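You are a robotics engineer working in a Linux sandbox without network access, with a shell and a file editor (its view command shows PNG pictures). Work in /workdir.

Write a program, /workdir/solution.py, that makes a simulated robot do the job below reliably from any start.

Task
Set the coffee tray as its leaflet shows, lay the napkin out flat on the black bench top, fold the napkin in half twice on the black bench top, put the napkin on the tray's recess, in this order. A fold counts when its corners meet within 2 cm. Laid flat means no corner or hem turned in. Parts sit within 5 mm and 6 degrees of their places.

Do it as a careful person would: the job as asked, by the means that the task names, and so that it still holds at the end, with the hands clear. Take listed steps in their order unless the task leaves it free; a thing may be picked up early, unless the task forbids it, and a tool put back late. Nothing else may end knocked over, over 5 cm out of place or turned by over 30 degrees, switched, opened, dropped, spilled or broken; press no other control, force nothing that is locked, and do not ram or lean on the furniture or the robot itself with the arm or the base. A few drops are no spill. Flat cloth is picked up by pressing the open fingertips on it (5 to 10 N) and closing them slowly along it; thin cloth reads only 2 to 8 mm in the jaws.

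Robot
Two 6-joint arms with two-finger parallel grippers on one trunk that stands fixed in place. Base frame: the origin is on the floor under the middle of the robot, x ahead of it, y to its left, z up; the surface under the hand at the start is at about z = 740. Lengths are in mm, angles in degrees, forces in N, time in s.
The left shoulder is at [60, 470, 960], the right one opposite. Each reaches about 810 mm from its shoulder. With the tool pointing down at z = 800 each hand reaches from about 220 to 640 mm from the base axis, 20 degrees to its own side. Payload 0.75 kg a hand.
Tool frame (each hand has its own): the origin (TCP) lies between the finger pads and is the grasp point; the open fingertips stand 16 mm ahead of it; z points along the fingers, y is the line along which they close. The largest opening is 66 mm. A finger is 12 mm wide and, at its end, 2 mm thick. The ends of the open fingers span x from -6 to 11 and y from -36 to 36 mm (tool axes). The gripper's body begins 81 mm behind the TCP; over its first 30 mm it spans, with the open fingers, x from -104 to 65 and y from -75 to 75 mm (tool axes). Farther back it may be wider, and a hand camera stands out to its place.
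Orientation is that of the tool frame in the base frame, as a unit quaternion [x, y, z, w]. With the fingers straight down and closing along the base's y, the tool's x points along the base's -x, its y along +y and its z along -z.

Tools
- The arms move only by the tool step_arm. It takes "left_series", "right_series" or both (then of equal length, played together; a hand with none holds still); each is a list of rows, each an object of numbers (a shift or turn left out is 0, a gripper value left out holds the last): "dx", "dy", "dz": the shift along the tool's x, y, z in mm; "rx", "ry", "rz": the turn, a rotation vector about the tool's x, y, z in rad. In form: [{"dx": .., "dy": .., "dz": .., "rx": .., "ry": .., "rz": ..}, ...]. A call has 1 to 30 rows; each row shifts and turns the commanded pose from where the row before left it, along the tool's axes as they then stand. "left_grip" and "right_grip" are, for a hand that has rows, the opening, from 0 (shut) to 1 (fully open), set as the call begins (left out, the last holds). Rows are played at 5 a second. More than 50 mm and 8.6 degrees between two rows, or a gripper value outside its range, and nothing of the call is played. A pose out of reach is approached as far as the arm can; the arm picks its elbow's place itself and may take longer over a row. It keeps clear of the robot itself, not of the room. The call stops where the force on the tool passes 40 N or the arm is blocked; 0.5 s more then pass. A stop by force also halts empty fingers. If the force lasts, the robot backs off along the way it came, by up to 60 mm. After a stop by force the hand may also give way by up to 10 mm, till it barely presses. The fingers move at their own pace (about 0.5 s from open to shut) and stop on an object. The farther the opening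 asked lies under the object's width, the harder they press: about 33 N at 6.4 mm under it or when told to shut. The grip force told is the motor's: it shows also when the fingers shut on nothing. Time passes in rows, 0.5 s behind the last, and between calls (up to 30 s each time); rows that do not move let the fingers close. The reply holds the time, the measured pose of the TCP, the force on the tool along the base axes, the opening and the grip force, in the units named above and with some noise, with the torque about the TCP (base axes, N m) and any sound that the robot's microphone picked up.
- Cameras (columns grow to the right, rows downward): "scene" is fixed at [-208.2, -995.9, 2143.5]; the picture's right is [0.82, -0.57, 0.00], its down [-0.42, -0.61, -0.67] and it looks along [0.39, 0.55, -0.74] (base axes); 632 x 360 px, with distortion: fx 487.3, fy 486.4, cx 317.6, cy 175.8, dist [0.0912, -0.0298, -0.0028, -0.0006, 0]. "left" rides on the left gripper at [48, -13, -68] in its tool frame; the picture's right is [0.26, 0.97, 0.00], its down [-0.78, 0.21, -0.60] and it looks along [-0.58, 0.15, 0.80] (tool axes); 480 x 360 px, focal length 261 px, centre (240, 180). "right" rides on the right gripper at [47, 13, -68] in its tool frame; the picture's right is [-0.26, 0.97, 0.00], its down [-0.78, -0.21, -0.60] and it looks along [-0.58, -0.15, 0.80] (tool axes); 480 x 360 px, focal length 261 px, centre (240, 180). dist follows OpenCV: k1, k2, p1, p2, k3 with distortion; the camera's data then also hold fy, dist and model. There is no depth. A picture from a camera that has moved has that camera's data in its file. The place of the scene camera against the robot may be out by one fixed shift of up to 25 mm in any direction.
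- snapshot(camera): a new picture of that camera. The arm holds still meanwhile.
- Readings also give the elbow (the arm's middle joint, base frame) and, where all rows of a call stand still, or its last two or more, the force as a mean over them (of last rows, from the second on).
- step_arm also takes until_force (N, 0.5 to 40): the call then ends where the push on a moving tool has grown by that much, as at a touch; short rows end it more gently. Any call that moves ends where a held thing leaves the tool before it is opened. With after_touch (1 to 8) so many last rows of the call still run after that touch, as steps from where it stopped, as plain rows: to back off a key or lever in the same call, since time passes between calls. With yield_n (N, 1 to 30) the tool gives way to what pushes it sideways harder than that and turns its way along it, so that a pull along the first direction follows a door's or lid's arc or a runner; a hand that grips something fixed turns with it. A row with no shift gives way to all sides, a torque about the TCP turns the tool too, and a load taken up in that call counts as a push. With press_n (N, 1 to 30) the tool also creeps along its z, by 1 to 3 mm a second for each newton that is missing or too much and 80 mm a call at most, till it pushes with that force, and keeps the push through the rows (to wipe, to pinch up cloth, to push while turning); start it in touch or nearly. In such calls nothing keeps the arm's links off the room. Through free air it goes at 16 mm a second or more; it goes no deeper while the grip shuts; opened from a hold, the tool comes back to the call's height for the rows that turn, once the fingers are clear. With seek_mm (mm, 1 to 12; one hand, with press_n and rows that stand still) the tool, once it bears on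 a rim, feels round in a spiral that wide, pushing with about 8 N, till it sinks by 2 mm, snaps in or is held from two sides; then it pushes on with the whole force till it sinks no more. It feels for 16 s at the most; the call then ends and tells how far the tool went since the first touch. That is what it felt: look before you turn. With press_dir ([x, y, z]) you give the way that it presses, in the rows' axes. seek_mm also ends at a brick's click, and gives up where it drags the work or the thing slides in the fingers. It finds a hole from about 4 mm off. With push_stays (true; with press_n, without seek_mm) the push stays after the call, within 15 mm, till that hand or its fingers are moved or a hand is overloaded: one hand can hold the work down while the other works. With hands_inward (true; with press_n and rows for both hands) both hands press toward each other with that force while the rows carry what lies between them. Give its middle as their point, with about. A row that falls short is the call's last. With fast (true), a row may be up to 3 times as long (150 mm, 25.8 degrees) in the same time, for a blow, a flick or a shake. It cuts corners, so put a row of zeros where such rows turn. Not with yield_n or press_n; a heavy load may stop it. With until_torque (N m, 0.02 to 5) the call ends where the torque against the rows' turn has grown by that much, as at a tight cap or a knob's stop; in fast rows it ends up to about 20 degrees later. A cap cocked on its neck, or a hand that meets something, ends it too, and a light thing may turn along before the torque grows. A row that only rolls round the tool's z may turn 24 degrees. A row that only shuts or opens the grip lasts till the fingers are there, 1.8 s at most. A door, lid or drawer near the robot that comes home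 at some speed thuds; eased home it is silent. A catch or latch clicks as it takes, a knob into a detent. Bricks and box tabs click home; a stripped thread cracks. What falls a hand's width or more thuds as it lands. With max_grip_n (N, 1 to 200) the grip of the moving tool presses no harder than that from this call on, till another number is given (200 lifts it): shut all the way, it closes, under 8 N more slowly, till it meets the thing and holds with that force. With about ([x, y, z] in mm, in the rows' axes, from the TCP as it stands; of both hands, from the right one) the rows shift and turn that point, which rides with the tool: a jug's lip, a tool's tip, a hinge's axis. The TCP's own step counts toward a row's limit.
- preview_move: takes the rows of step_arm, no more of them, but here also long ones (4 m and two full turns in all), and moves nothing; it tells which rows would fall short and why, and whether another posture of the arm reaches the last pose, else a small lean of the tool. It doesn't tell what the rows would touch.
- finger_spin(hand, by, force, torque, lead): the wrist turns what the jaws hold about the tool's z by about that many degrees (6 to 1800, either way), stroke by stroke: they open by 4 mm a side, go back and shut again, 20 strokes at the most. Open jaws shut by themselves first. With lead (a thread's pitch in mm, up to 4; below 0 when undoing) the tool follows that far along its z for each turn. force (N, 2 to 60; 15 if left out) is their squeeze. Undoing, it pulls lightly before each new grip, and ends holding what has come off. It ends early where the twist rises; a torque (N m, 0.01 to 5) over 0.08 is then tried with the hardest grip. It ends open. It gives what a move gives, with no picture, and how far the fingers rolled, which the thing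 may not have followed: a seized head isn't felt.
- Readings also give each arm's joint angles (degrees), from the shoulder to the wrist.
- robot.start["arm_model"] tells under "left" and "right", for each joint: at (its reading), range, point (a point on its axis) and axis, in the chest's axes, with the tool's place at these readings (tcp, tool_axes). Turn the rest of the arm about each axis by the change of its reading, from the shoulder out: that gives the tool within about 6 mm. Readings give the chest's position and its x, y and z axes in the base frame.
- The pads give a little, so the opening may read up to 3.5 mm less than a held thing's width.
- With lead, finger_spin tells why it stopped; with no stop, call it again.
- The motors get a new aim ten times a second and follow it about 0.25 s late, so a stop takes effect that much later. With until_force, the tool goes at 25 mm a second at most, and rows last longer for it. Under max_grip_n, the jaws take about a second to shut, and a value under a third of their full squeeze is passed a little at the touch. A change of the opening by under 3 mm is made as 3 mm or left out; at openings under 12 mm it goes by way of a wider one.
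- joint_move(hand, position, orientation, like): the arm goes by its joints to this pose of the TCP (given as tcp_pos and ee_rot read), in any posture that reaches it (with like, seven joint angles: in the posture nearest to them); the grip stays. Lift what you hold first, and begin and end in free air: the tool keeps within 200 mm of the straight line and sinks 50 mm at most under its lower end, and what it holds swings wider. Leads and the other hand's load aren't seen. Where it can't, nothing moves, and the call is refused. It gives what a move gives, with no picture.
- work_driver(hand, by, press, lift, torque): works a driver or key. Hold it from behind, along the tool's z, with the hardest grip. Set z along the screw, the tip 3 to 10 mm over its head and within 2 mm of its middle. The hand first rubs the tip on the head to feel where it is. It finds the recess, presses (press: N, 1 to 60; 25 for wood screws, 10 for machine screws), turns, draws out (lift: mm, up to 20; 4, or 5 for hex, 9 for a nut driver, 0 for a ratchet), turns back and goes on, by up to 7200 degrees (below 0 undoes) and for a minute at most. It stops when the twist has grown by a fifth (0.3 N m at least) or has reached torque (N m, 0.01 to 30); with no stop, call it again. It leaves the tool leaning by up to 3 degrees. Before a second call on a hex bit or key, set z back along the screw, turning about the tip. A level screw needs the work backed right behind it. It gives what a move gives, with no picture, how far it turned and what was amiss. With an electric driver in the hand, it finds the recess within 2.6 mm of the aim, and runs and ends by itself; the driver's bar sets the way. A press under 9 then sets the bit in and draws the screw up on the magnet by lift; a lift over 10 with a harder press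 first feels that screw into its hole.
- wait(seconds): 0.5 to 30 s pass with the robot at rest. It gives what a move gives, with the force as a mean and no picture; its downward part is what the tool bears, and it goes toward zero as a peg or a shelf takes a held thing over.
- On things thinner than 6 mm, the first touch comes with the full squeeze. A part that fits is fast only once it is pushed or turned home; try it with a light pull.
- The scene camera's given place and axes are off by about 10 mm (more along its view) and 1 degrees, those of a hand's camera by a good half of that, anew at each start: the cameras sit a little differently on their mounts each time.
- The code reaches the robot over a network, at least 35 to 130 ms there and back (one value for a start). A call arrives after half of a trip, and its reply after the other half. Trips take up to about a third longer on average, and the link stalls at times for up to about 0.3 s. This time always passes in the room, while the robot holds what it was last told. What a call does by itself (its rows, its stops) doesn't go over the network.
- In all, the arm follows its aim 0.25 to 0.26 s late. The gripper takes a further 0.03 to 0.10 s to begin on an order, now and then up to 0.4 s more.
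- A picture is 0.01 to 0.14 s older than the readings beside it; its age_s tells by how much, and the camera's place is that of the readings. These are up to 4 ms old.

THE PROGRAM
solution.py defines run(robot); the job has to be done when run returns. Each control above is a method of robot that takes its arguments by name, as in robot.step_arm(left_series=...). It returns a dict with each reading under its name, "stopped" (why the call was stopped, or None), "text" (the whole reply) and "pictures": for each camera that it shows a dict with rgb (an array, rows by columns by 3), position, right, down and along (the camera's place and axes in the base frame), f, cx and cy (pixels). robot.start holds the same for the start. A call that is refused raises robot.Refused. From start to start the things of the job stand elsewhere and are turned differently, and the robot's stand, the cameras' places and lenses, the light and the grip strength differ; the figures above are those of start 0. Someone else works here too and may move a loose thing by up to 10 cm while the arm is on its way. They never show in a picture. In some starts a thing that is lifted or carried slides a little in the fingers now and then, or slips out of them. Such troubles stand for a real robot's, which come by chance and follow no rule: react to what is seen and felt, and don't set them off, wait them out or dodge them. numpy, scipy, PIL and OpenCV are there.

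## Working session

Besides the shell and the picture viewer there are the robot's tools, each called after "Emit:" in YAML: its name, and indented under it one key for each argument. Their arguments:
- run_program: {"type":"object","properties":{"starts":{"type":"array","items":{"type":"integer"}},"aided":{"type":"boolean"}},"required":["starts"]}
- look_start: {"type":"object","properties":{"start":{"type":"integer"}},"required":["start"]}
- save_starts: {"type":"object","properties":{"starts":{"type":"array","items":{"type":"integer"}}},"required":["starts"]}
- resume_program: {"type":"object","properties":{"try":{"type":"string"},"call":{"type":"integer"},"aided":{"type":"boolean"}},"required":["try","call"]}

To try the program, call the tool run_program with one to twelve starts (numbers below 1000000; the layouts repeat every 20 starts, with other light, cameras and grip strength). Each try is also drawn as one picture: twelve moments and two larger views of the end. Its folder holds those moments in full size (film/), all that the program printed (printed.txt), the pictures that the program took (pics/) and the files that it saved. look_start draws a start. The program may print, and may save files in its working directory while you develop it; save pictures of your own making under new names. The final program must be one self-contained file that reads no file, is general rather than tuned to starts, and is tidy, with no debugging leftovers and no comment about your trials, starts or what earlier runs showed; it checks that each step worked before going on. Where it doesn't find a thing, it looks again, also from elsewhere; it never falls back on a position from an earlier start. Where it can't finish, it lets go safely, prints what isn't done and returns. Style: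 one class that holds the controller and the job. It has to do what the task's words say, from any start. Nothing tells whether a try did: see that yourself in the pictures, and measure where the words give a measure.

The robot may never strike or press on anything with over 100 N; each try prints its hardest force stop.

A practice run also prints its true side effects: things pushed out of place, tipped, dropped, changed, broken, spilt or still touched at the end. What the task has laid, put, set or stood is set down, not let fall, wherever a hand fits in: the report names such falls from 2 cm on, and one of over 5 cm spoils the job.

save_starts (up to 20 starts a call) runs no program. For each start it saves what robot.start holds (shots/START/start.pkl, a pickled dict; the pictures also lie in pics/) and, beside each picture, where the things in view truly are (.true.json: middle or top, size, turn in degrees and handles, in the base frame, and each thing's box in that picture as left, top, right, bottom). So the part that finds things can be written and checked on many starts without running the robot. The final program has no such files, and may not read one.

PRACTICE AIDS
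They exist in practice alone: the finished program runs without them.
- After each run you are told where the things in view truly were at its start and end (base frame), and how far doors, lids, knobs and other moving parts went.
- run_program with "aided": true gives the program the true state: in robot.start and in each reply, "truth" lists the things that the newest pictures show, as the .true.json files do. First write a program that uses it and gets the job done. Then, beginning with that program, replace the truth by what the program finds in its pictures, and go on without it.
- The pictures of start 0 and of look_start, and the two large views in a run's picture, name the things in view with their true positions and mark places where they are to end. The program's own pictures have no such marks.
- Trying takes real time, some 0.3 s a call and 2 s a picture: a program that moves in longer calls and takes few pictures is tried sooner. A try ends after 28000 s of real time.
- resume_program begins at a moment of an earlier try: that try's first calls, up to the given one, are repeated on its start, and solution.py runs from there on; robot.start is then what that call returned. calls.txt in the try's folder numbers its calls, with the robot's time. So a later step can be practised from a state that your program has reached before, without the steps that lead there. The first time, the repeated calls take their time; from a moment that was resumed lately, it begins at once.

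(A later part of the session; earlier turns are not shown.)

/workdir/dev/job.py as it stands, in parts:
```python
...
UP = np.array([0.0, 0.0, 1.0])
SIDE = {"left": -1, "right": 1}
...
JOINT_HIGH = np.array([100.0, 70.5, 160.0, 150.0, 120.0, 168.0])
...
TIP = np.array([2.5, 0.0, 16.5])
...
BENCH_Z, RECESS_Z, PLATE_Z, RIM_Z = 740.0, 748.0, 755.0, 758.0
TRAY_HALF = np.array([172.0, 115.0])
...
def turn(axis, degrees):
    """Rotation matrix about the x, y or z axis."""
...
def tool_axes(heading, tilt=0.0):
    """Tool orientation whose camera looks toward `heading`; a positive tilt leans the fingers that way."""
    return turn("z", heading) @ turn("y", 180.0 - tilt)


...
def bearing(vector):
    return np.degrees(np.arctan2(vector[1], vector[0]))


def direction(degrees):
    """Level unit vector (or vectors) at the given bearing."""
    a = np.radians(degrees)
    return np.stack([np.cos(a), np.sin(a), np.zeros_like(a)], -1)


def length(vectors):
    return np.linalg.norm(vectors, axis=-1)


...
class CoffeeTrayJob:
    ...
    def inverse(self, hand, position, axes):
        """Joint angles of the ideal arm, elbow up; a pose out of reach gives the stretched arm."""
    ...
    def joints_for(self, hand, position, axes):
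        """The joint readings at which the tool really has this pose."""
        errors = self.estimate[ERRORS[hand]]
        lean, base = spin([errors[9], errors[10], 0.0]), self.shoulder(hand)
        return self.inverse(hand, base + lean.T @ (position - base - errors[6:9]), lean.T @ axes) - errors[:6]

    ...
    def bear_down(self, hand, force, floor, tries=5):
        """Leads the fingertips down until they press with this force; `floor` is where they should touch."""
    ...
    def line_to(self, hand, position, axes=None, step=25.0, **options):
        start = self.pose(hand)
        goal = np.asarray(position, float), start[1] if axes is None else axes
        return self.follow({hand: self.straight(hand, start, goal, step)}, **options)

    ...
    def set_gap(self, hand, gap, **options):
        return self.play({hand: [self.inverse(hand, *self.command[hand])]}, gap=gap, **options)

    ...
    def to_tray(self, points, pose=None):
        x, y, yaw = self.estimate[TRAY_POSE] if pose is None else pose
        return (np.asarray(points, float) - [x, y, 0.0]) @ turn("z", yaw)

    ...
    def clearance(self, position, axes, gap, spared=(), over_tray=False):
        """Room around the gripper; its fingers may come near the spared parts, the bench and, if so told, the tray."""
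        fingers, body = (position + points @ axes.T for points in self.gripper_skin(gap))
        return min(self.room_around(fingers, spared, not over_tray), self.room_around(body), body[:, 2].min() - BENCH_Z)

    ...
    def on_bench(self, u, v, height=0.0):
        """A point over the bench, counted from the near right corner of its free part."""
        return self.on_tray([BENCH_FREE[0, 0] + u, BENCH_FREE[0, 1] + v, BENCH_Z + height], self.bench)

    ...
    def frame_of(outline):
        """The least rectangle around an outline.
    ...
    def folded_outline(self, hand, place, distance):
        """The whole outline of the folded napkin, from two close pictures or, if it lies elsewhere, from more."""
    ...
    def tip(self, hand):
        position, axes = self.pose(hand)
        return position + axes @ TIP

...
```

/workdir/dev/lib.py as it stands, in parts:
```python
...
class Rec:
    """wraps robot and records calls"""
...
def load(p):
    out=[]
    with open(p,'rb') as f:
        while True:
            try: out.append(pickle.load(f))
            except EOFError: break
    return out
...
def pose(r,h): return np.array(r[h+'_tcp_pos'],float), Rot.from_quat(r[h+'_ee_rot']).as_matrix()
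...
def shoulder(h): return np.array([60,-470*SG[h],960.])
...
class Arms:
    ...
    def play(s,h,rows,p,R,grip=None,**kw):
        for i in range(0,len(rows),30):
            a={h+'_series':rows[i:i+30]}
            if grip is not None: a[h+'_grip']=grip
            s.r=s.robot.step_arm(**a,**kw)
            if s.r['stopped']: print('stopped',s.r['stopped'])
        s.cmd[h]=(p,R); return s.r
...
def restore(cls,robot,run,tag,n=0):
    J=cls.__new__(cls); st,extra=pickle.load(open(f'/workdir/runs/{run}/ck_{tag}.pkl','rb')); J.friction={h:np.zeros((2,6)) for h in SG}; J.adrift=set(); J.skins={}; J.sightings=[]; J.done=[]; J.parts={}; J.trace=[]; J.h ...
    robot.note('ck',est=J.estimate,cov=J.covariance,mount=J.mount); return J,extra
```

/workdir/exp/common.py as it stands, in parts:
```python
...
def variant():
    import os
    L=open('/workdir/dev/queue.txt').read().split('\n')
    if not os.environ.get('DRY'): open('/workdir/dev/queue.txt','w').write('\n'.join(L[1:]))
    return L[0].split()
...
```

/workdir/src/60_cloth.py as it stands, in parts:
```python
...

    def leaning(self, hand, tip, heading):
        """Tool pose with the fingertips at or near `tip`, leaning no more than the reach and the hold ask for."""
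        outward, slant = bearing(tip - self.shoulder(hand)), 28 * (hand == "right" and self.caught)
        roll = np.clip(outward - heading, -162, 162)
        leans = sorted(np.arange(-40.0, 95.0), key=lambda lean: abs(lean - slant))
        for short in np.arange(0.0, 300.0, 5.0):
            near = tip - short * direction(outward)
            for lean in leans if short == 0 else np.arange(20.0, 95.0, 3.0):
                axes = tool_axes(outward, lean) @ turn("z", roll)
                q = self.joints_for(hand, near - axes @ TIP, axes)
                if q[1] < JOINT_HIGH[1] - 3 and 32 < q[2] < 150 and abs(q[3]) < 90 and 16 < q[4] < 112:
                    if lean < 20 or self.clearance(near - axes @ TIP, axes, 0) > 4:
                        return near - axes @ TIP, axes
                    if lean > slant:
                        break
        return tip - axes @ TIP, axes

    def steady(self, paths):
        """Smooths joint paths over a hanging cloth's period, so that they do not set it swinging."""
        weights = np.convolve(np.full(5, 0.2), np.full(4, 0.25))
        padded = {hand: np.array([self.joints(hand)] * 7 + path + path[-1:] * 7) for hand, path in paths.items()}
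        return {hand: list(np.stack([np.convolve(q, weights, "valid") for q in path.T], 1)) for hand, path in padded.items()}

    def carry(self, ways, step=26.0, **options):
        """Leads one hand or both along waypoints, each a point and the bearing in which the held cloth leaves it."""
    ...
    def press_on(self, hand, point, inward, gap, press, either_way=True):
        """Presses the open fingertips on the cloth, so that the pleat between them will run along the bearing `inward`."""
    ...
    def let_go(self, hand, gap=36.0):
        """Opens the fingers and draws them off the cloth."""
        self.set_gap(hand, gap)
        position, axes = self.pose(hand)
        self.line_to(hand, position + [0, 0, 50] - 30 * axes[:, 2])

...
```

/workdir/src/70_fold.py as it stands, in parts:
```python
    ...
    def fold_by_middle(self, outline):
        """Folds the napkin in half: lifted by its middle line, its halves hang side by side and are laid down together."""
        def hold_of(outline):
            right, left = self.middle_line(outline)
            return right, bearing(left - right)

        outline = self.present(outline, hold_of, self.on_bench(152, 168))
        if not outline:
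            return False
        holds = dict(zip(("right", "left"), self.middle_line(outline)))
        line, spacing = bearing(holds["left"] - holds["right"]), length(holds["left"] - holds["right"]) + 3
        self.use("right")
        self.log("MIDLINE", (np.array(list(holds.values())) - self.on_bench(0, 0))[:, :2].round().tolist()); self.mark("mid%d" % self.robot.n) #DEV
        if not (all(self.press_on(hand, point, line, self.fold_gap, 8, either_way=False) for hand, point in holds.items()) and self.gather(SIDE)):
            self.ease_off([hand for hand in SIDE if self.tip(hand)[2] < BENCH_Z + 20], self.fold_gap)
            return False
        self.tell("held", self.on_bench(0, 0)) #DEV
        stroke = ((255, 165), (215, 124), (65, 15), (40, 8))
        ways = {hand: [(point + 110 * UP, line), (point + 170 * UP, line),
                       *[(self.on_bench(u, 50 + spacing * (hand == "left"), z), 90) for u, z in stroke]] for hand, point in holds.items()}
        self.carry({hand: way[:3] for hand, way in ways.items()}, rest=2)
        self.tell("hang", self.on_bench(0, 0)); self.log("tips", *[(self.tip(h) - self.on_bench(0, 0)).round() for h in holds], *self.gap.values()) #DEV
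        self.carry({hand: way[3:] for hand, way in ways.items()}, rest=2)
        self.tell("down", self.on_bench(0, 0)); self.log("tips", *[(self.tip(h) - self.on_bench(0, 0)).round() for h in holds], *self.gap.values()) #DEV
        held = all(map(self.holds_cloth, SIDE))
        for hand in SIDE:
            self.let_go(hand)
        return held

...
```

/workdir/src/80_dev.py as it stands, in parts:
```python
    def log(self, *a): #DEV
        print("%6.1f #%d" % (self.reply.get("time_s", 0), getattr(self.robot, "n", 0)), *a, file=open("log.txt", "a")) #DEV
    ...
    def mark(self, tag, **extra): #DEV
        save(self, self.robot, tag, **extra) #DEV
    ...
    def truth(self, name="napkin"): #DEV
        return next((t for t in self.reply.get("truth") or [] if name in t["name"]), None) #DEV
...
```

```bash
cd /workdir; cp -r src dev/src_ctx17a; python3 - <<'E'
import re
p='src/60_cloth.py'; s=open(p).read()
a=s.index('    def leaning'); b=s.index('    def steady')
s=s[:a]+'''    def leaning(self, hand, tip, heading):
        """Tool pose with the fingertips at `tip`, or short of it and higher, leaning no more than reach and hold ask for."""
        outward, slant = bearing(tip - self.shoulder(hand)), 28 * (hand == "right" and self.caught)
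        roll, in_recess = np.clip(outward - heading, -162, 162), np.all(np.abs(self.to_tray(tip)[:2]) < TRAY_HALF)
        for short in np.arange(0.0, 300.0, 5.0):
            near, steepest = tip - short * direction(outward) + min(short, 40) * UP, np.inf
            for lean in np.arange(20.0, 95.0, 3.0) if short else sorted(np.arange(-40.0, 95.0), key=lambda a: abs(a - slant)):
                axes = tool_axes(outward, lean) @ turn("z", roll)
                q = self.joints_for(hand, near - axes @ TIP, axes)
                if lean < steepest and q[1] < JOINT_HIGH[1] - 3 and 32 < q[2] < 150 and abs(q[3]) < 90 and 16 < q[4] < 112:
                    if lean < 20 or self.clearance(near - axes @ TIP, axes, 0, (), in_recess and not short) > 4:
                        return near - axes @ TIP, axes
                    steepest = lean
        return tip - axes @ TIP, axes

'''+s[b:]
open(p,'w').write(s)
p='src/70_fold.py'; s=open(p).read()
s=s.replace('self.fold_gap','47')
open(p,'w').write(s)
E
cat > exp/f2.py <<'E'
exec(open('/workdir/exp/common.py').read())
def show(J,tag):
    t=J.truth()
    if not t: J.log(tag,'no truth'); return
    C=np.array(t['own_corners'])-J.on_bench(0,0)
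    if not hasattr(J,'order'):
        r=np.argsort(C[:,1]); R=sorted(r[:2],key=lambda k:C[k,2]); Lf=[next(j for j in r[2:] if (j-k)%2) for k in R]
        J.order=[R[0],R[1],Lf[1],Lf[0]]
    C=C[J.order]
    print('%-8s'%tag,' '.join('%4d%4d%3d |'%tuple(c) for c in C),'top',int(t['top_z'])-740,'gap',J.gap['left'],J.gap['right'],[round(length(C[k]-C[k-3])) for k in range(4)],round(max(length(a-b) for a in C for b in C)))
def run(robot):
    import os
    v=variant(); print(v); robot=Rec(robot)
    J,_=restore(CoffeeTrayJob,robot,*(os.environ['DRY'].split() if os.environ.get('DRY') else v[:2]))
    P=dict(d=85,off=0,gaps=(65,),press=7,sq=200,tr=0,end=(90,45),tilt=0); P.update(eval('dict(%s)'%' '.join(v[2:]))); P=Record(**P)
    o=J.folded_outline('left',J.on_bench(105,170),350); show(J,'strip')
    f=J.frame_of(o); way=bearing(f.axes[0]); point=f.middle+[P.d-f.size[0]/2,P.off]@f.axes
    J.press_on('left',point,way,P.gaps[0],P.press)
    hold=lambda force: J.play({'left':[J.inverse('left',*J.command['left'])]},gap=0,max_grip_n=force)
    hold(7); show(J,'soft')
    for g in P.gaps[1:]:
        pos,axes=J.pose('left')
        J.line_to('left',pos+5*UP,step=3,rest=1); J.set_gap('left',g,max_grip_n=200); show(J,'opened')
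        J.line_to('left',pos+1*UP,step=3); J.bear_down('left',P.press,BENCH_Z+2); hold(7); show(J,'soft')
    if P.sq>7: hold(P.sq); show(J,'firm')
    e=sum(P.gaps[1:])/2.2; u,w=P.end
    J.carry({'left':[(point+(120-e)*UP,way),(point+(190-e)*UP,way),(J.on_bench(u,w+280-e,190-e),0)]},rest=2); show(J,'hang')
    J.carry({'left':[(J.on_bench(u,w+200,124-e),0),(J.on_bench(u,w+30+e,15),0),(J.on_bench(u,w+e,8),0)]},rest=2); show(J,'down')
    J.let_go('left'); show(J,'free')
    if P.tr:
        o=J.folded_outline('left',J.on_bench(u,w+70),270); J.mark('f2')
E
cat dev/go.sh; sed -n 60,200p dev/lib.py | grep -n "def save" -A28
```

```text
#!/bin/bash
# go.sh exp/X.py : build and dry-run on a flat napkin
cd /workdir; python3 dev/build.py $1; DRY="048_start7 flat" timeout 500 python3 dev/dry.py 048_start7 158 2>&1 | tail -${2:-4}
39:def save(J,robot,tag,**extra):
40-    st={k:v for k,v in J.__dict__.items() if k not in('robot','reply','picture','mosaic','skins')}
41-    pickle.dump((st,extra),open(f'ck_{tag}.pkl','wb')); robot.note('ck',est=J.estimate,cov=J.covariance,mount=J.mount); J.log('CHECKPOINT',tag,'call',robot.n)
42-def restore(cls,robot,run,tag,n=0):
43-    J=cls.__new__(cls); st,extra=pickle.load(open(f'/workdir/runs/{run}/ck_{tag}.pkl','rb')); J.friction={h:np.zeros((2,6)) for h in SG}; J.adrift=set(); J.skins={}; J.sightings=[]; J.done=[]; J.parts={}; J.trace=[]; J.heading={}; J.twist={}; J.caught=False; J.__dict__.update(st); J.robot=robot; J.reply=robot.start; robot.n=n
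44-    robot.note('ck',est=J.estimate,cov=J.covariance,mount=J.mount); return J,extra
```

```bash
cd /workdir; ls runs/095_start{7,2,12,5,0}/ck_f1*; cat >> exp/common.py <<'E'
def resumed(robot,cands):
    "restore the checkpoint whose readings match robot.start"
    import os,pickle
    robot=Rec(robot)
    if os.environ.get('DRY'): return restore(CoffeeTrayJob,robot,*os.environ['DRY'].split())[0]
    def off(c):
        st=pickle.load(open('/workdir/runs/%s/ck_%s.pkl'%c,'rb'))[0]
        return sum(length(st['reading'][h][0]-robot.start[h+'_tcp_pos']) for h in SIDE)
    c=min(cands,key=off); print(c,round(off(c),1))
    return restore(CoffeeTrayJob,robot,*c)[0]
E
python3 - <<'E'
p='/workdir/exp/f2.py'; s=open(p).read()
s=s.replace("""print(v); robot=Rec(robot)
    J,_=restore(CoffeeTrayJob,robot,*(os.environ['DRY'].split() if os.environ.get('DRY') else v[:2]))""","""print(v)
    J=resumed(robot,[('095_start7','f1_105'),('095_start2','f1_140'),('095_start12','f1_142')])""").replace("v[2:]","v")
open(p,'w').write(s)
E
printf 'gaps=(65,45)\nd=45,gaps=(55,)\nsq=7\ngaps=(50,50)\n' > dev/queue.txt; dev/go.sh exp/f2.py 12
```

```text
runs/095_start0/ck_f1_153.pkl
runs/095_start12/ck_f1_142.pkl
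runs/095_start2/ck_f1_140.pkl
runs/095_start5/ck_f1_135.pkl
runs/095_start7/ck_f1_105.pkl
['gaps=(65,45)']
strip      14  28  6 |  300   9 12 |  319 300  1 |   24 314  4 | top 13 gap 66.0 36.0 [287, 292, 295, 286] 411
soft       14  28  6 |  300   9 12 |  319 300  1 |   24 314  4 | top 13 gap 2 36.0 [287, 292, 295, 286] 411
opened     14  28  6 |  300   9 12 |  319 300  1 |   24 314  4 | top 13 gap 45.0 36.0 [287, 292, 295, 286] 411
soft       14  28  6 |  300   9 12 |  319 300  1 |   24 314  4 | top 13 gap 2 36.0 [287, 292, 295, 286] 411
firm       14  28  6 |  300   9 12 |  319 300  1 |   24 314  4 | top 13 gap 2 36.0 [287, 292, 295, 286] 411
hang       14  28  6 |  300   9 12 |  319 300  1 |   24 314  4 | top 13 gap 2 36.0 [287, 292, 295, 286] 411
down       14  28  6 |  300   9 12 |  319 300  1 |   24 314  4 | top 13 gap 2 36.0 [287, 292, 295, 286] 411
free       14  28  6 |  300   9 12 |  319 300  1 |   24 314  4 | top 13 gap 36.0 36.0 [287, 292, 295, 286] 411
dry ok: calls 26 rows 149 cpu 0
```

Emit:
resume_program:
  try: "095_start2"
  call: 140
  aided: true

```text
start 2: the program ran to its end; ended at 306 s after 20 calls; force stops 0; side effects: none; picture: runs/096_start2/film.png
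truly, at the start (base frame, mm): small water glass middle [723.0, -265.0, 776.0], turned 140.0 degrees; brass candle dish middle [681.0, -425.0, 746.0], turned 75.0 degrees; mini pumpkin middle [696.0, -350.0, 763.0], turned 99.0 degrees; red sugar pot middle [354.0, -461.0, 759.0], turned -77.0 degrees; little cream jug middle [536.0, -343.0, 766.0], turned 96.0 degrees; little saucer middle [430.0, -359.0, 748.0], turned 71.0 degrees; green coffee cup middle [300.0, -361.0, 765.0], turned -79.0 degrees; wooden sugar lid middle [494.0, -455.0, 753.0], turned -147.0 degrees; night light candle middle [602.0, -407.0, 751.0], turned 108.0 degrees; napkin middle [416.0, 140.0, 760.0], its own corners [[466.0, 237.0, 741.0], [413.0, 145.0, 741.0], [336.0, 71.0, 741.0], [308.0, 143.0, 741.0]], 22% lying open; black bench top top [545.0, -67.0, 740.0], turned 90.0 degrees; tray's recess top [391.0, -172.0, 748.0], turned -90.0 degrees; oak coffee tray middle [460.0, -172.0, 749.0], turned -90.0 degrees; pin frog middle [315.0, -535.0, 750.0], turned -90.0 degrees; raffia spool middle [395.0, -535.0, 754.0], turned -90.0 degrees; stem tape middle [475.0, -535.0, 749.0], turned -90.0 degrees
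truly, at the end (base frame, mm): small water glass middle [723.0, -265.0, 776.0], turned 140.0 degrees; brass candle dish middle [681.0, -425.0, 746.0], turned 75.0 degrees; mini pumpkin middle [696.0, -350.0, 763.0], turned 99.0 degrees; red sugar pot middle [354.0, -461.0, 759.0], turned -77.0 degrees; little cream jug middle [536.0, -343.0, 766.0], turned 96.0 degrees; little saucer middle [430.0, -359.0, 748.0], turned 71.0 degrees; green coffee cup middle [300.0, -361.0, 765.0], turned -79.0 degrees; wooden sugar lid middle [494.0, -455.0, 753.0], turned -147.0 degrees; night light candle middle [602.0, -407.0, 751.0], turned 108.0 degrees; napkin middle [343.0, 93.0, 753.0], its own corners [[298.0, 76.0, 741.0], [350.0, 222.0, 744.0], [391.0, 135.0, 741.0], [389.0, 113.0, 741.0]], 25% lying open; black bench top top [545.0, -67.0, 740.0], turned 90.0 degrees; oak coffee tray middle [460.0, -172.0, 749.0], turned -90.0 degrees; pin frog middle [315.0, -535.0, 750.0], turned -90.0 degrees; raffia spool middle [395.0, -535.0, 754.0], turned -90.0 degrees; stem tape middle [475.0, -535.0, 749.0], turned -90.0 degrees; brown box inner wall middle [430.0, -632.0, 741.0], turned to -0.0 degrees (shut 90.0, open 0.0)
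truly, parts that move: brown box inner wall turns from 90 (shut) to 0 (open) degrees: -0 at the start, -0 to -0 on the way, -0 at the end
['gaps=(65,45)']
('095_start2', 'f1_140') 0.7
strip     155  20  1 |  165  24  1 |  174 313  4 |  169 310  1 | top 15 gap 65.6 35.7 [11, 289, 7, 290] 294
soft      160  40  1 |  168  48  1 |  179 287  5 |  174 287  1 | top 20 gap 16.3 35.7 [11, 239, 6, 247] 248
opened    161  38  1 |  171  46  1 |  179 289  5 |  174 288  1 | top 27 gap 44.7 35.7 [13, 243, 6, 250] 252
soft      162  50  1 |  171  62  1 |  180 270  6 |  175 271  1 | top 31 gap 9.4 35.7 [15, 208, 7, 221] 221
firm      162  49  1 |  171  62  1 |  180 270  6 |  175 271  1 | top 31 gap 6.5 35.7 [16, 208, 7, 222] 222
hang       57 200  1 |  133 289 63 |  123 329 46 |  134 303  4 | top 196 gap 6.1 35.7 [132, 45, 51, 129] 152
down       39 132  1 |  130 167  1 |  132 189  1 |   93 279  5 | top 47 gap 6.1 35.7 [97, 22, 98, 157] 157
free       40 133  1 |  131 170  1 |  133 192  1 |   92 279  4 | top 47 gap 36.0 35.7 [98, 22, 96, 155] 155
```

Emit:
resume_program:
  try: "095_start2"
  call: 140
  aided: true

```text
start 2: the program ran to its end; ended at 296 s after 15 calls; force stops 0; side effects: none; picture: runs/097_start2/film.png
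truly, at the start (base frame, mm): small water glass middle [723.0, -265.0, 776.0], turned 140.0 degrees; brass candle dish middle [681.0, -425.0, 746.0], turned 75.0 degrees; mini pumpkin middle [696.0, -350.0, 763.0], turned 99.0 degrees; red sugar pot middle [354.0, -461.0, 759.0], turned -77.0 degrees; little cream jug middle [536.0, -343.0, 766.0], turned 96.0 degrees; little saucer middle [430.0, -359.0, 748.0], turned 71.0 degrees; green coffee cup middle [300.0, -361.0, 765.0], turned -79.0 degrees; wooden sugar lid middle [494.0, -455.0, 753.0], turned -147.0 degrees; night light candle middle [602.0, -407.0, 751.0], turned 108.0 degrees; napkin middle [416.0, 140.0, 760.0], its own corners [[466.0, 237.0, 741.0], [413.0, 145.0, 741.0], [336.0, 71.0, 741.0], [308.0, 143.0, 741.0]], 22% lying open; black bench top top [545.0, -67.0, 740.0], turned 90.0 degrees; tray's recess top [391.0, -172.0, 748.0], turned -90.0 degrees; oak coffee tray middle [460.0, -172.0, 749.0], turned -90.0 degrees; pin frog middle [315.0, -535.0, 750.0], turned -90.0 degrees; raffia spool middle [395.0, -535.0, 754.0], turned -90.0 degrees; stem tape middle [475.0, -535.0, 749.0], turned -90.0 degrees
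truly, at the end (base frame, mm): small water glass middle [723.0, -265.0, 776.0], turned 140.0 degrees; brass candle dish middle [681.0, -425.0, 746.0], turned 75.0 degrees; mini pumpkin middle [696.0, -350.0, 763.0], turned 99.0 degrees; red sugar pot middle [354.0, -461.0, 759.0], turned -77.0 degrees; little cream jug middle [536.0, -343.0, 766.0], turned 96.0 degrees; little saucer middle [430.0, -359.0, 748.0], turned 71.0 degrees; green coffee cup middle [300.0, -361.0, 765.0], turned -79.0 degrees; wooden sugar lid middle [494.0, -455.0, 753.0], turned -147.0 degrees; night light candle middle [602.0, -407.0, 751.0], turned 108.0 degrees; napkin middle [339.0, 71.0, 754.0], its own corners [[306.0, 119.0, 741.0], [300.0, 168.0, 751.0], [415.0, 137.0, 743.0], [361.0, 108.0, 741.0]], 28% lying open; black bench top top [545.0, -67.0, 740.0], turned 90.0 degrees; oak coffee tray middle [460.0, -172.0, 749.0], turned -90.0 degrees; pin frog middle [315.0, -535.0, 750.0], turned -90.0 degrees; raffia spool middle [395.0, -535.0, 754.0], turned -90.0 degrees; stem tape middle [475.0, -535.0, 749.0], turned -90.0 degrees; brown box inner wall middle [430.0, -632.0, 741.0], turned to -0.0 degrees (shut 90.0, open 0.0)
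truly, parts that move: brown box inner wall turns from 90 (shut) to 0 (open) degrees: -0 at the start, -0 to -0 on the way, -0 at the end
['d=45,gaps=(55,)']
('095_start2', 'f1_140') 0.7
strip     155  20  1 |  165  24  1 |  174 313  4 |  169 310  1 | top 15 gap 65.6 35.7 [11, 289, 7, 290] 294
soft      148  32  1 |  157  36  1 |  165 300  5 |  161 298  1 | top 25 gap 12.2 35.7 [10, 264, 6, 266] 269
firm      148  32  1 |  157  38  1 |  164 300  5 |  161 298  1 | top 26 gap 8.8 35.7 [11, 262, 5, 266] 269
hang       55 290  1 |  125 285 54 |  138 343 34 |   59 317  1 | top 202 gap 8.5 35.7 [88, 63, 89, 27] 104
down       48 178  1 |  104 163  1 |  156 192  3 |   40 221 11 | top 54 gap 8.5 35.7 [58, 60, 120, 45] 120
free       48 176  1 |  103 165  1 |  157 194  3 |   42 225 11 | top 52 gap 35.5 35.7 [56, 61, 119, 50] 119
```

Emit:
resume_program:
  try: "095_start2"
  call: 140
  aided: true

```text
start 2: the program ran to its end; ended at 296 s after 14 calls; force stops 0; side effects: none; picture: runs/098_start2/film.png
truly, at the start (base frame, mm): small water glass middle [723.0, -265.0, 776.0], turned 140.0 degrees; brass candle dish middle [681.0, -425.0, 746.0], turned 75.0 degrees; mini pumpkin middle [696.0, -350.0, 763.0], turned 99.0 degrees; red sugar pot middle [354.0, -461.0, 759.0], turned -77.0 degrees; little cream jug middle [536.0, -343.0, 766.0], turned 96.0 degrees; little saucer middle [430.0, -359.0, 748.0], turned 71.0 degrees; green coffee cup middle [300.0, -361.0, 765.0], turned -79.0 degrees; wooden sugar lid middle [494.0, -455.0, 753.0], turned -147.0 degrees; night light candle middle [602.0, -407.0, 751.0], turned 108.0 degrees; napkin middle [416.0, 140.0, 760.0], its own corners [[466.0, 237.0, 741.0], [413.0, 145.0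, 741.0], [336.0, 71.0, 741.0], [308.0, 143.0, 741.0]], 22% lying open; black bench top top [545.0, -67.0, 740.0], turned 90.0 degrees; tray's recess top [391.0, -172.0, 748.0], turned -90.0 degrees; oak coffee tray middle [460.0, -172.0, 749.0], turned -90.0 degrees; pin frog middle [315.0, -535.0, 750.0], turned -90.0 degrees; raffia spool middle [395.0, -535.0, 754.0], turned -90.0 degrees; stem tape middle [475.0, -535.0, 749.0], turned -90.0 degrees
truly, at the end (base frame, mm): small water glass middle [723.0, -265.0, 776.0], turned 140.0 degrees; brass candle dish middle [681.0, -425.0, 746.0], turned 75.0 degrees; mini pumpkin middle [696.0, -350.0, 763.0], turned 99.0 degrees; red sugar pot middle [354.0, -461.0, 759.0], turned -77.0 degrees; little cream jug middle [536.0, -343.0, 766.0], turned 96.0 degrees; little saucer middle [430.0, -359.0, 748.0], turned 71.0 degrees; green coffee cup middle [300.0, -361.0, 765.0], turned -79.0 degrees; wooden sugar lid middle [494.0, -455.0, 753.0], turned -147.0 degrees; night light candle middle [602.0, -407.0, 751.0], turned 108.0 degrees; napkin middle [339.0, 93.0, 752.0], its own corners [[352.0, 102.0, 740.0], [410.0, 205.0, 741.0], [386.0, 128.0, 742.0], [370.0, 112.0, 740.0]], 28% lying open; black bench top top [545.0, -67.0, 740.0], turned 90.0 degrees; oak coffee tray middle [460.0, -172.0, 749.0], turned -90.0 degrees; pin frog middle [315.0, -535.0, 750.0], turned -90.0 degrees; raffia spool middle [395.0, -535.0, 754.0], turned -90.0 degrees; stem tape middle [475.0, -535.0, 749.0], turned -90.0 degrees; brown box inner wall middle [430.0, -632.0, 741.0], turned to -0.0 degrees (shut 90.0, open 0.0)
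truly, parts that move: brown box inner wall turns from 90 (shut) to 0 (open) degrees: -0 at the start, -0 to -0 on the way, -0 at the end
['sq=7']
('095_start2', 'f1_140') 0.7
strip     155  20  1 |  165  24  1 |  174 313  4 |  169 310  1 | top 15 gap 65.6 35.7 [11, 289, 7, 290] 294
soft      160  40  1 |  168  48  1 |  178 287  5 |  173 286  1 | top 23 gap 12.2 35.7 [11, 239, 6, 246] 248
hang       97 223  1 |  129 298 67 |  119 324 48 |  184 333  4 | top 200 gap 11.9 35.7 [105, 34, 79, 140] 140
down       95 158  0 |  112 167  1 |  128 182  2 |  152 262  1 | top 38 gap 11.9 35.7 [19, 22, 84, 119] 119
free       94 159  0 |  112 169  0 |  128 185  2 |  152 262  1 | top 40 gap 35.9 35.7 [21, 23, 81, 118] 118
```

Emit:
resume_program:
  try: "095_start2"
  call: 140
  aided: true

```text
start 2: the program ran to its end; ended at 302 s after 20 calls; force stops 0; side effects: none; picture: runs/099_start2/film.png
truly, at the start (base frame, mm): small water glass middle [723.0, -265.0, 776.0], turned 140.0 degrees; brass candle dish middle [681.0, -425.0, 746.0], turned 75.0 degrees; mini pumpkin middle [696.0, -350.0, 763.0], turned 99.0 degrees; red sugar pot middle [354.0, -461.0, 759.0], turned -77.0 degrees; little cream jug middle [536.0, -343.0, 766.0], turned 96.0 degrees; little saucer middle [430.0, -359.0, 748.0], turned 71.0 degrees; green coffee cup middle [300.0, -361.0, 765.0], turned -79.0 degrees; wooden sugar lid middle [494.0, -455.0, 753.0], turned -147.0 degrees; night light candle middle [602.0, -407.0, 751.0], turned 108.0 degrees; napkin middle [416.0, 140.0, 760.0], its own corners [[466.0, 237.0, 741.0], [413.0, 145.0, 741.0], [336.0, 71.0, 741.0], [308.0, 143.0, 741.0]], 22% lying open; black bench top top [545.0, -67.0, 740.0],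 turned 90.0 degrees; tray's recess top [391.0, -172.0, 748.0], turned -90.0 degrees; oak coffee tray middle [460.0, -172.0, 749.0], turned -90.0 degrees; pin frog middle [315.0, -535.0, 750.0], turned -90.0 degrees; raffia spool middle [395.0, -535.0, 754.0], turned -90.0 degrees; stem tape middle [475.0, -535.0, 749.0], turned -90.0 degrees
truly, at the end (base frame, mm): small water glass middle [723.0, -265.0, 776.0], turned 140.0 degrees; brass candle dish middle [681.0, -425.0, 746.0], turned 75.0 degrees; mini pumpkin middle [696.0, -350.0, 763.0], turned 99.0 degrees; red sugar pot middle [354.0, -461.0, 759.0], turned -77.0 degrees; little cream jug middle [536.0, -343.0, 766.0], turned 96.0 degrees; little saucer middle [430.0, -359.0, 748.0], turned 71.0 degrees; green coffee cup middle [300.0, -361.0, 765.0], turned -79.0 degrees; wooden sugar lid middle [494.0, -455.0, 753.0], turned -147.0 degrees; night light candle middle [602.0, -407.0, 751.0], turned 108.0 degrees; napkin middle [336.0, 91.0, 750.0], its own corners [[355.0, 117.0, 741.0], [317.0, 219.0, 744.0], [419.0, 126.0, 744.0], [412.0, 106.0, 742.0]], 29% lying open; black bench top top [545.0, -67.0, 740.0], turned 90.0 degrees; oak coffee tray middle [460.0, -172.0, 749.0], turned -90.0 degrees; pin frog middle [315.0, -535.0, 750.0], turned -90.0 degrees; raffia spool middle [395.0, -535.0, 754.0], turned -90.0 degrees; stem tape middle [475.0, -535.0, 749.0], turned -90.0 degrees; brown box inner wall middle [430.0, -632.0, 741.0], turned to -0.0 degrees (shut 90.0, open 0.0)
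truly, parts that move: brown box inner wall turns from 90 (shut) to 0 (open) degrees: -0 at the start, -0 to -0 on the way, -0 at the end
['gaps=(50,50)']
('095_start2', 'f1_140') 0.7
strip     155  20  1 |  165  24  1 |  174 313  4 |  169 310  1 | top 15 gap 65.6 35.7 [11, 289, 7, 290] 294
soft      160  38  1 |  170  43  1 |  179 291  5 |  174 287  1 | top 37 gap 12.1 35.7 [11, 248, 8, 249] 254
opened    161  38  1 |  170  43  1 |  179 293  5 |  174 289  1 | top 32 gap 49.8 35.7 [10, 250, 8, 251] 256
soft      163  52  1 |  172  62  1 |  181 271  6 |  176 271  1 | top 35 gap 7.8 35.7 [13, 209, 7, 219] 220
firm      163  52  1 |  172  62  1 |  181 271  6 |  176 271  1 | top 35 gap 7.8 35.7 [13, 209, 7, 219] 220
hang       80 233  1 |  143 271 65 |  139 328 48 |  114 308  1 | top 195 gap 7.7 35.7 [98, 60, 57, 82] 121
down       97 173  1 |  153 163  2 |  161 182  5 |   59 276  4 | top 43 gap 7.7 35.7 [57, 21, 139, 110] 147
free       97 174  1 |  154 163  2 |  161 183  4 |   59 276  4 | top 43 gap 35.7 35.7 [58, 21, 138, 109] 148
```

```bash
cd /workdir; ls runs/096_start2/pics | tr '\n' ' '; ls runs/096_start2/film | tr '\n' ' '; cat runs/096_start2/calls.txt | tail -22 | cut -c1-150; ls -la --time-style=full-iso runs/09[6-9]_start2/printed.txt runs/09[6-9]_start2/solution.py
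```

```text
173_left.json 173_left.png 176_left.json 176_left.png 00_0s.png 01_16s.png 02_42s.png 03_63s.png 04_80s.png 05_101s.png 06_131s.png 07_159s.png 08_193s.png 09_228s.png 10_271s.png 11_306s.png 139 258.1 s step_arm
140 261.5 s step_arm
141 267.7 s step_arm
142 267.7 s snapshot
143 270.9 s step_arm
144 271.0 s snapshot
145 272.7 s step_arm
146 273.9 s step_arm
147 275.2 s step_arm
148 276.7 s step_arm
149 277.9 s step_arm
150 282.6 s step_arm
151 283.8 s step_arm
152 284.7 s step_arm
153 285.5 s step_arm
154 286.6 s step_arm
155 292.2 s step_arm
156 293.4 s step_arm
157 298.4 s step_arm
158 303.4 s step_arm
159 304.3 s step_arm
160 305.9 s step_arm
-rw-r--r-- 1 agent agent    908 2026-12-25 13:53:19.383454511 +0000 runs/096_start2/printed.txt
-rw-r--r-- 1 agent agent 129981 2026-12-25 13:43:30.204543178 +0000 runs/096_start2/solution.py
-rw-r--r-- 1 agent agent    694 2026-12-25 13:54:33.469930248 +0000 runs/097_start2/printed.txt
-rw-r--r-- 1 agent agent 129981 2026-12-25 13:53:44.681927915 +0000 runs/097_start2/solution.py
-rw-r--r-- 1 agent agent    580 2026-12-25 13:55:46.115427929 +0000 runs/098_start2/printed.txt
-rw-r--r-- 1 agent agent 129981 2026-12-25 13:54:56.532149744 +0000 runs/098_start2/solution.py
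-rw-r--r-- 1 agent agent    908 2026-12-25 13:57:05.591049016 +0000 runs/099_start2/printed.txt
-rw-r--r-- 1 agent agent 129981 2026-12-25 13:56:09.346884646 +0000 runs/099_start2/solution.py
```

View /workdir/runs/096_start2/film.png

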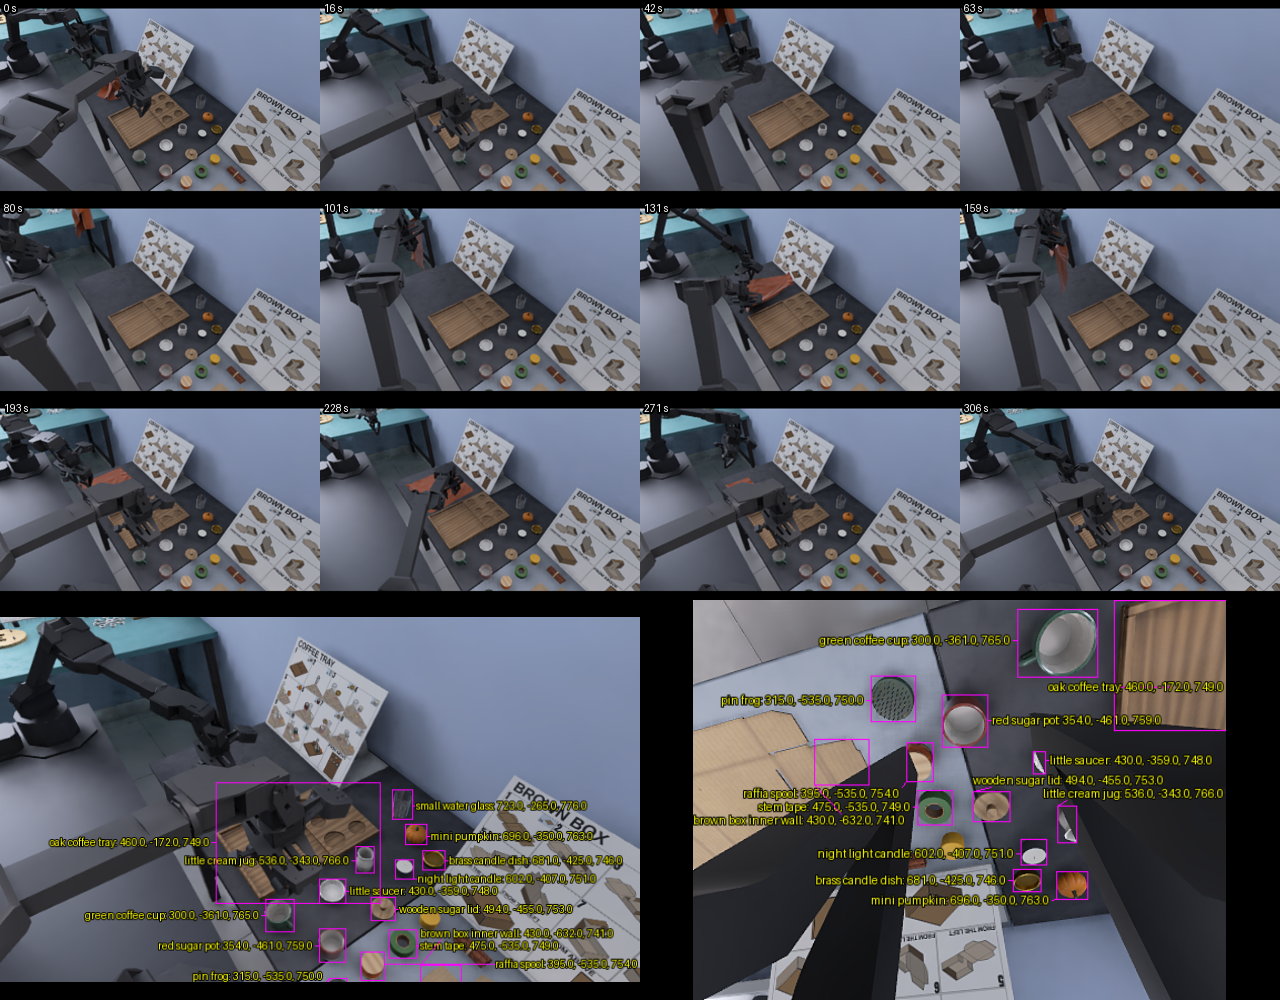

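```bash
cd /workdir; for d in runs/0{69,70,71,72,8[0-7],93,94}_start*; do if [ -f $d/log.txt ] && grep -q -E "hang" $d/log.txt; then echo "== $d $(head -c 200 $d/printed.txt | tr '\n' ' ')"; grep -E "soft|firm|hang|VARIANT|variant|SPREAD|pinch" $d/log.txt | tail -7 | cut -c1-170; fi; done | head -150
```

```text
== runs/069_start7 
 473.3 #249 VARIANT ['50', '44', '10', '0', '190']
 486.0 #257 firm left 6.7 [1.71 0.53 1.33] [-2.4, 0.0, 11.8] -6 -6 0
 491.2 #258 hang2 [[50, 305, 74], [48, 312, 72], [36, 333, 92], [56, 296, 74]] 0.09 212.0 tips [[7, -387, 262], [120, 331, 190]] [35.5, 2.4]
 501.9 #264 f2 SPREAD 17
== runs/070_start7 
 473.3 #249 VARIANT ['74', '44', '10', '0', '190']
 486.4 #257 firm left 2.6 [2.22 0.29 1.22] [-2.7, 2.4, 14.2] -6 -6 0
 491.6 #258 hang2 [[47, 328, 60], [53, 331, 55], [43, 346, 68], [53, 303, 60]] 0.07 204.0 tips [[7, -387, 262], [120, 332, 190]] [35.5, 2.4]
 502.3 #264 f2 SPREAD 14
== runs/071_start7 
 473.3 #249 VARIANT ['100', '44', '10', '0', '200']
 486.7 #256 firm left 1.9 [2.37 0.74 1.23] [-2.3, 2.7, 12.6] -6 -6 0
 492.3 #257 hang2 [[76, 314, 46], [80, 324, 42], [84, 353, 66], [69, 303, 52]] 0.12 212.0 tips [[7, -387, 262], [120, 331, 198]] [35.5, 1.9]
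 503.4 #263 f2 SPREAD 52
== runs/072_start7 
 473.3 #249 VARIANT ['74', '66', '10', '0', '190']
 487.9 #257 firm left 2.9 [3.14 1.24 1.34] [-2.2, 2.1, 14.2] -6 -6 0
 493.1 #258 hang2 [[32, 312, 86], [62, 368, 79], [81, 382, 88], [39, 297, 85]] 0.1 220.0 tips [[6, -387, 262], [119, 331, 190]] [35.5, 2.4]
 503.8 #264 f2 SPREAD 101
== runs/082_start7 
 519.3 #278 VARIANT ['080_start7', 'f1_278', '278', '-10', '18', '44', '20', '190']
 541.0 #290 hang [[169, 391, 1], [113, 180, 1], [67, 316, 53], [60, 340, 55]] 0.18 200.0 tips [[6, -388, 261], [120, 330, 188]] [35.8, 1.7]
== runs/083_start7 
 519.3 #278 VARIANT ['080_start7', 'f1_278', '278', '-10', '25', '44', '200', '190']
 543.5 #290 hang [[158, 390, 1], [118, 178, 1], [64, 317, 53], [62, 344, 55]] 0.18 201.0 tips [[6, -388, 261], [120, 331, 188]] [35.8, 1.7]
== runs/084_start7 
 519.3 #278 VARIANT ['080_start7', 'f1_278', '278', '-20', '18', '36', '20', '190']
 541.2 #290 hang [[42, 340, 1], [179, 181, 1], [88, 306, 51], [68, 339, 56]] 0.2 201.0 tips [[6, -388, 261], [120, 331, 188]] [35.8, 1.7]
== runs/085_start7 
 519.3 #278 VARIANT ['-10', '7', '56', '0', '190']
 549.8 #294 hang [[53, 332, 55], [63, 327, 55], [54, 318, 61], [87, 370, 67]] 0.1 200.0 tips [[8, -390, 263], [120, 332, 187]] [65.8, 3.1]
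== runs/086_start7 
 519.3 #278 VARIANT ['-10', '7', '66', '0', '190']
 550.4 #294 hang [[57, 321, 60], [69, 315, 67], [59, 307, 73], [58, 344, 72]] 0.08 214.0 tips [[8, -390, 263], [121, 330, 187]] [65.8, 2.2]
== runs/087_start7 
 519.3 #278 VARIANT ['-10', '6', '40', '36', '190']
 537.4 #290 firm left 2.4 [1.03 0.64 1.94] [-2.6, 2.3, 9.6] -2 -2 0
 573.5 #309 hang [[161, 344, 1], [167, 221, 1], [64, 321, 56], [69, 345, 54]] 0.15 200.0 tips [[8, -385, 264], [120, 333, 186]] [65.8, 1.7]
== runs/093_start0 
 137.4 #70 firm left 1.4 [ 1.45 -1.5   1.94] [-2.0, 0.7, 11.9] -83 -83 0
 343.0 #187 firm right 2.0 [ 0.68 -0.09  2.74] [4.2, 6.3, 13.2] 50 50 9
 356.0 #196 firm left 3.7 [ 1.45 -2.19  2.05] [-1.5, -0.3, 11.8] -35 -35 0
 631.4 #350 firm right 2.0 [1.87 2.28 3.94] [1.3, 3.3, 12.0] 37 37 18
 644.8 #359 firm left 6.1 [ 1.8  -2.22  1.99] [1.1, -2.6, 15.3] -47 -47 0
 701.7 #387 firm left 8.8 [1.41 1.98 2.  ] [0.1, 1.7, 16.5] 2 2 0
 707.0 #388 TRUTH hang [[70, 297, 57], [69, 364, 70], [102, 385, 3], [161, 226, 2]] 0.16 942.0
== runs/093_start5 
 290.5 #164 firm right 2.0 [0.04 3.31 2.01] [-2.6, -2.9, 11.3] 55 55 0
 305.7 #174 firm left 1.0 [ 2.12 -4.13  2.5 ] [-1.1, 1.2, 11.7] -29 -29 0
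 360.6 #208 firm right 2.2 [-2.17  1.39  2.22] [-3.1, -4.9, 9.4] 59 59 0
 376.1 #218 firm left 2.0 [ 0.08 -3.08  2.63] [-2.8, 0.0, 9.4] -28 -28 0
 434.6 #247 firm left 8.5 [3.18 1.82 3.65] [-2.0, 2.7, 16.1] -5 -5 0
 439.6 #248 TRUTH hang [[67, 341, 53], [82, 339, 65], [60, 307, 60], [73, 315, 56]] 0.08 944.0
 474.0 #266 firm right 9.0 [0.23 0.6  2.35] [1.5, 1.0, 16.8] 0 0 0
== runs/094_start1 
 103.0 #54 firm ('left', 1.8)
 189.9 #101 firm ('left', 2.1) ('right', 2.1)
 194.7 #102 TRUTH hang [[234, 22, 51], [216, 42, 26], [255, 328, 57], [263, 306, 48]] 0.14 919.0
 231.6 #120 firm ('left', 8.4)
 236.9 #121 TRUTH hang [[178, 308, 57], [65, 216, 1], [183, 401, -1], [173, 338, 71]] 0.17 945.0
 268.5 #139 firm ('left', 7.3)
 350.7 #177 firm ('left', 4.9)
== runs/094_start11 
  99.0 #51 firm ('left', 3.4)
 158.5 #82 firm ('left', 3.1)
 240.8 #119 firm ('left', 2.7)
 348.3 #178 firm ('left', 3.7) ('right', 2.4)
 353.1 #179 TRUTH hang [[234, 296, 19], [261, 21, 51], [273, 26, 46], [253, 307, 45]] 0.11 916.0
 390.0 #197 firm ('left', 3.7)
 395.5 #198 TRUTH hang [[202, 312, 76], [167, 328, 42], [198, 280, 105], [179, 346, 70]] 0.13 956.0
== runs/094_start9 
 216.4 #112 firm ('left', 2.7) ('right', 2.2)
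 221.3 #113 TRUTH hang [[247, 320, 54], [252, 31, 43], [261, 28, 40], [252, 311, 50]] 0.12 921.0
 257.3 #130 firm ('left', 9.0)
 262.7 #131 TRUTH hang [[160, 329, 53], [158, 316, 57], [169, 313, 57], [161, 333, 75]] 0.08 946.0
 288.4 #145 firm ('left', 4.3)
 336.9 #170 firm ('left', 7.0)
 411.3 #204 firm ('left', 2.7)
```

```bash
cd /workdir; python3 - <<'E'
p='/workdir/exp/f2.py'; s=open(p).read()
s=s.replace("tilt=0)","tilt=0,to=0,up=2)")
s=s.replace("""    hold(7); show(J,'soft')
    for""","""    z=lambda:round(J.tip('left')[2]-740,1)
    print('tip',(J.tip('left')-J.on_bench(0,0)).round(1))
    J.play({'left':[J.inverse('left',*J.command['left'])]*(4 if P.to else 1)},gap=P.to,max_grip_n=7); show(J,'soft')
    if P.to: print(z()); J.line_to('left',J.pose('left')[0]+P.up*UP,rest=1); show(J,'raised'); print(z(),J.reply['left_ft_force'])
    for""")
open(p,'w').write(s)
E
printf 'to=24,d=75\ngaps=(56,),to=16,d=75\n' > dev/queue.txt; dev/go.sh exp/f2.py 2
```

```text
free       14  28  6 |  300   9 12 |  319 300  1 |   24 314  4 | top 13 gap 36.0 36.0 [287, 292, 295, 286] 411
dry ok: calls 20 rows 142 cpu 0
```

Emit:
resume_program:
  try: "095_start2"
  call: 140
  aided: true

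```text
start 2: the program ran to its end; ended at 299 s after 17 calls; force stops 0; side effects: none; picture: runs/100_start2/film.png
truly, at the start (base frame, mm): small water glass middle [723.0, -265.0, 776.0], turned 140.0 degrees; brass candle dish middle [681.0, -425.0, 746.0], turned 75.0 degrees; mini pumpkin middle [696.0, -350.0, 763.0], turned 99.0 degrees; red sugar pot middle [354.0, -461.0, 759.0], turned -77.0 degrees; little cream jug middle [536.0, -343.0, 766.0], turned 96.0 degrees; little saucer middle [430.0, -359.0, 748.0], turned 71.0 degrees; green coffee cup middle [300.0, -361.0, 765.0], turned -79.0 degrees; wooden sugar lid middle [494.0, -455.0, 753.0], turned -147.0 degrees; night light candle middle [602.0, -407.0, 751.0], turned 108.0 degrees; napkin middle [416.0, 140.0, 760.0], its own corners [[466.0, 237.0, 741.0], [413.0, 145.0, 741.0], [336.0, 71.0, 741.0], [308.0, 143.0, 741.0]], 22% lying open; black bench top top [545.0, -67.0, 740.0], turned 90.0 degrees; tray's recess top [391.0, -172.0, 748.0], turned -90.0 degrees; oak coffee tray middle [460.0, -172.0, 749.0], turned -90.0 degrees; pin frog middle [315.0, -535.0, 750.0], turned -90.0 degrees; raffia spool middle [395.0, -535.0, 754.0], turned -90.0 degrees; stem tape middle [475.0, -535.0, 749.0], turned -90.0 degrees
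truly, at the end (base frame, mm): small water glass middle [723.0, -265.0, 776.0], turned 140.0 degrees; brass candle dish middle [681.0, -425.0, 746.0], turned 75.0 degrees; mini pumpkin middle [696.0, -350.0, 763.0], turned 99.0 degrees; red sugar pot middle [354.0, -461.0, 759.0], turned -77.0 degrees; little cream jug middle [536.0, -343.0, 766.0], turned 96.0 degrees; little saucer middle [430.0, -359.0, 748.0], turned 71.0 degrees; green coffee cup middle [300.0, -361.0, 765.0], turned -79.0 degrees; wooden sugar lid middle [494.0, -455.0, 753.0], turned -147.0 degrees; night light candle middle [602.0, -407.0, 751.0], turned 108.0 degrees; napkin middle [333.0, 83.0, 752.0], its own corners [[331.0, 154.0, 741.0], [257.0, 198.0, 744.0], [400.0, 131.0, 743.0], [395.0, 106.0, 741.0]], 27% lying open; black bench top top [545.0, -67.0, 740.0], turned 90.0 degrees; oak coffee tray middle [460.0, -172.0, 749.0], turned -90.0 degrees; pin frog middle [315.0, -535.0, 750.0], turned -90.0 degrees; raffia spool middle [395.0, -535.0, 754.0], turned -90.0 degrees; stem tape middle [475.0, -535.0, 749.0], turned -90.0 degrees; brown box inner wall middle [430.0, -632.0, 741.0], turned to -0.0 degrees (shut 90.0, open 0.0)
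truly, parts that move: brown box inner wall turns from 90 (shut) to 0 (open) degrees: -0 at the start, -0 to -0 on the way, -0 at the end
['to=24,d=75']
('095_start2', 'f1_140') 0.7
strip     155  20  1 |  165  24  1 |  174 313  4 |  169 310  1 | top 15 gap 65.6 35.7 [11, 289, 7, 290] 294
tip [104.6 160.7   3.3]
soft      159  39  1 |  169  44  1 |  175 294  5 |  170 290  1 | top 25 gap 24.8 35.7 [11, 250, 8, 251] 256
3.2
raised    160  39  1 |  170  44  1 |  175 294  5 |  171 291  1 | top 26 gap 24.0 35.7 [11, 250, 6, 252] 255
3.7 [-0.1, 0.4, -0.3]
firm      160  39  1 |  170  47  1 |  176 295  5 |  171 292  1 | top 25 gap 8.3 35.7 [13, 248, 7, 253] 257
hang       81 255  1 |  140 302 75 |  134 346 55 |   83 359  1 | top 209 gap 8.3 35.7 [106, 49, 75, 104] 118
down       73 211  1 |  137 162  1 |  141 186  5 |    0 255  7 | top 47 gap 8.3 35.7 [81, 25, 157, 85] 166
free       73 211  1 |  137 163  1 |  142 188  3 |    0 255  4 | top 48 gap 36.4 35.7 [80, 26, 158, 86] 166
```

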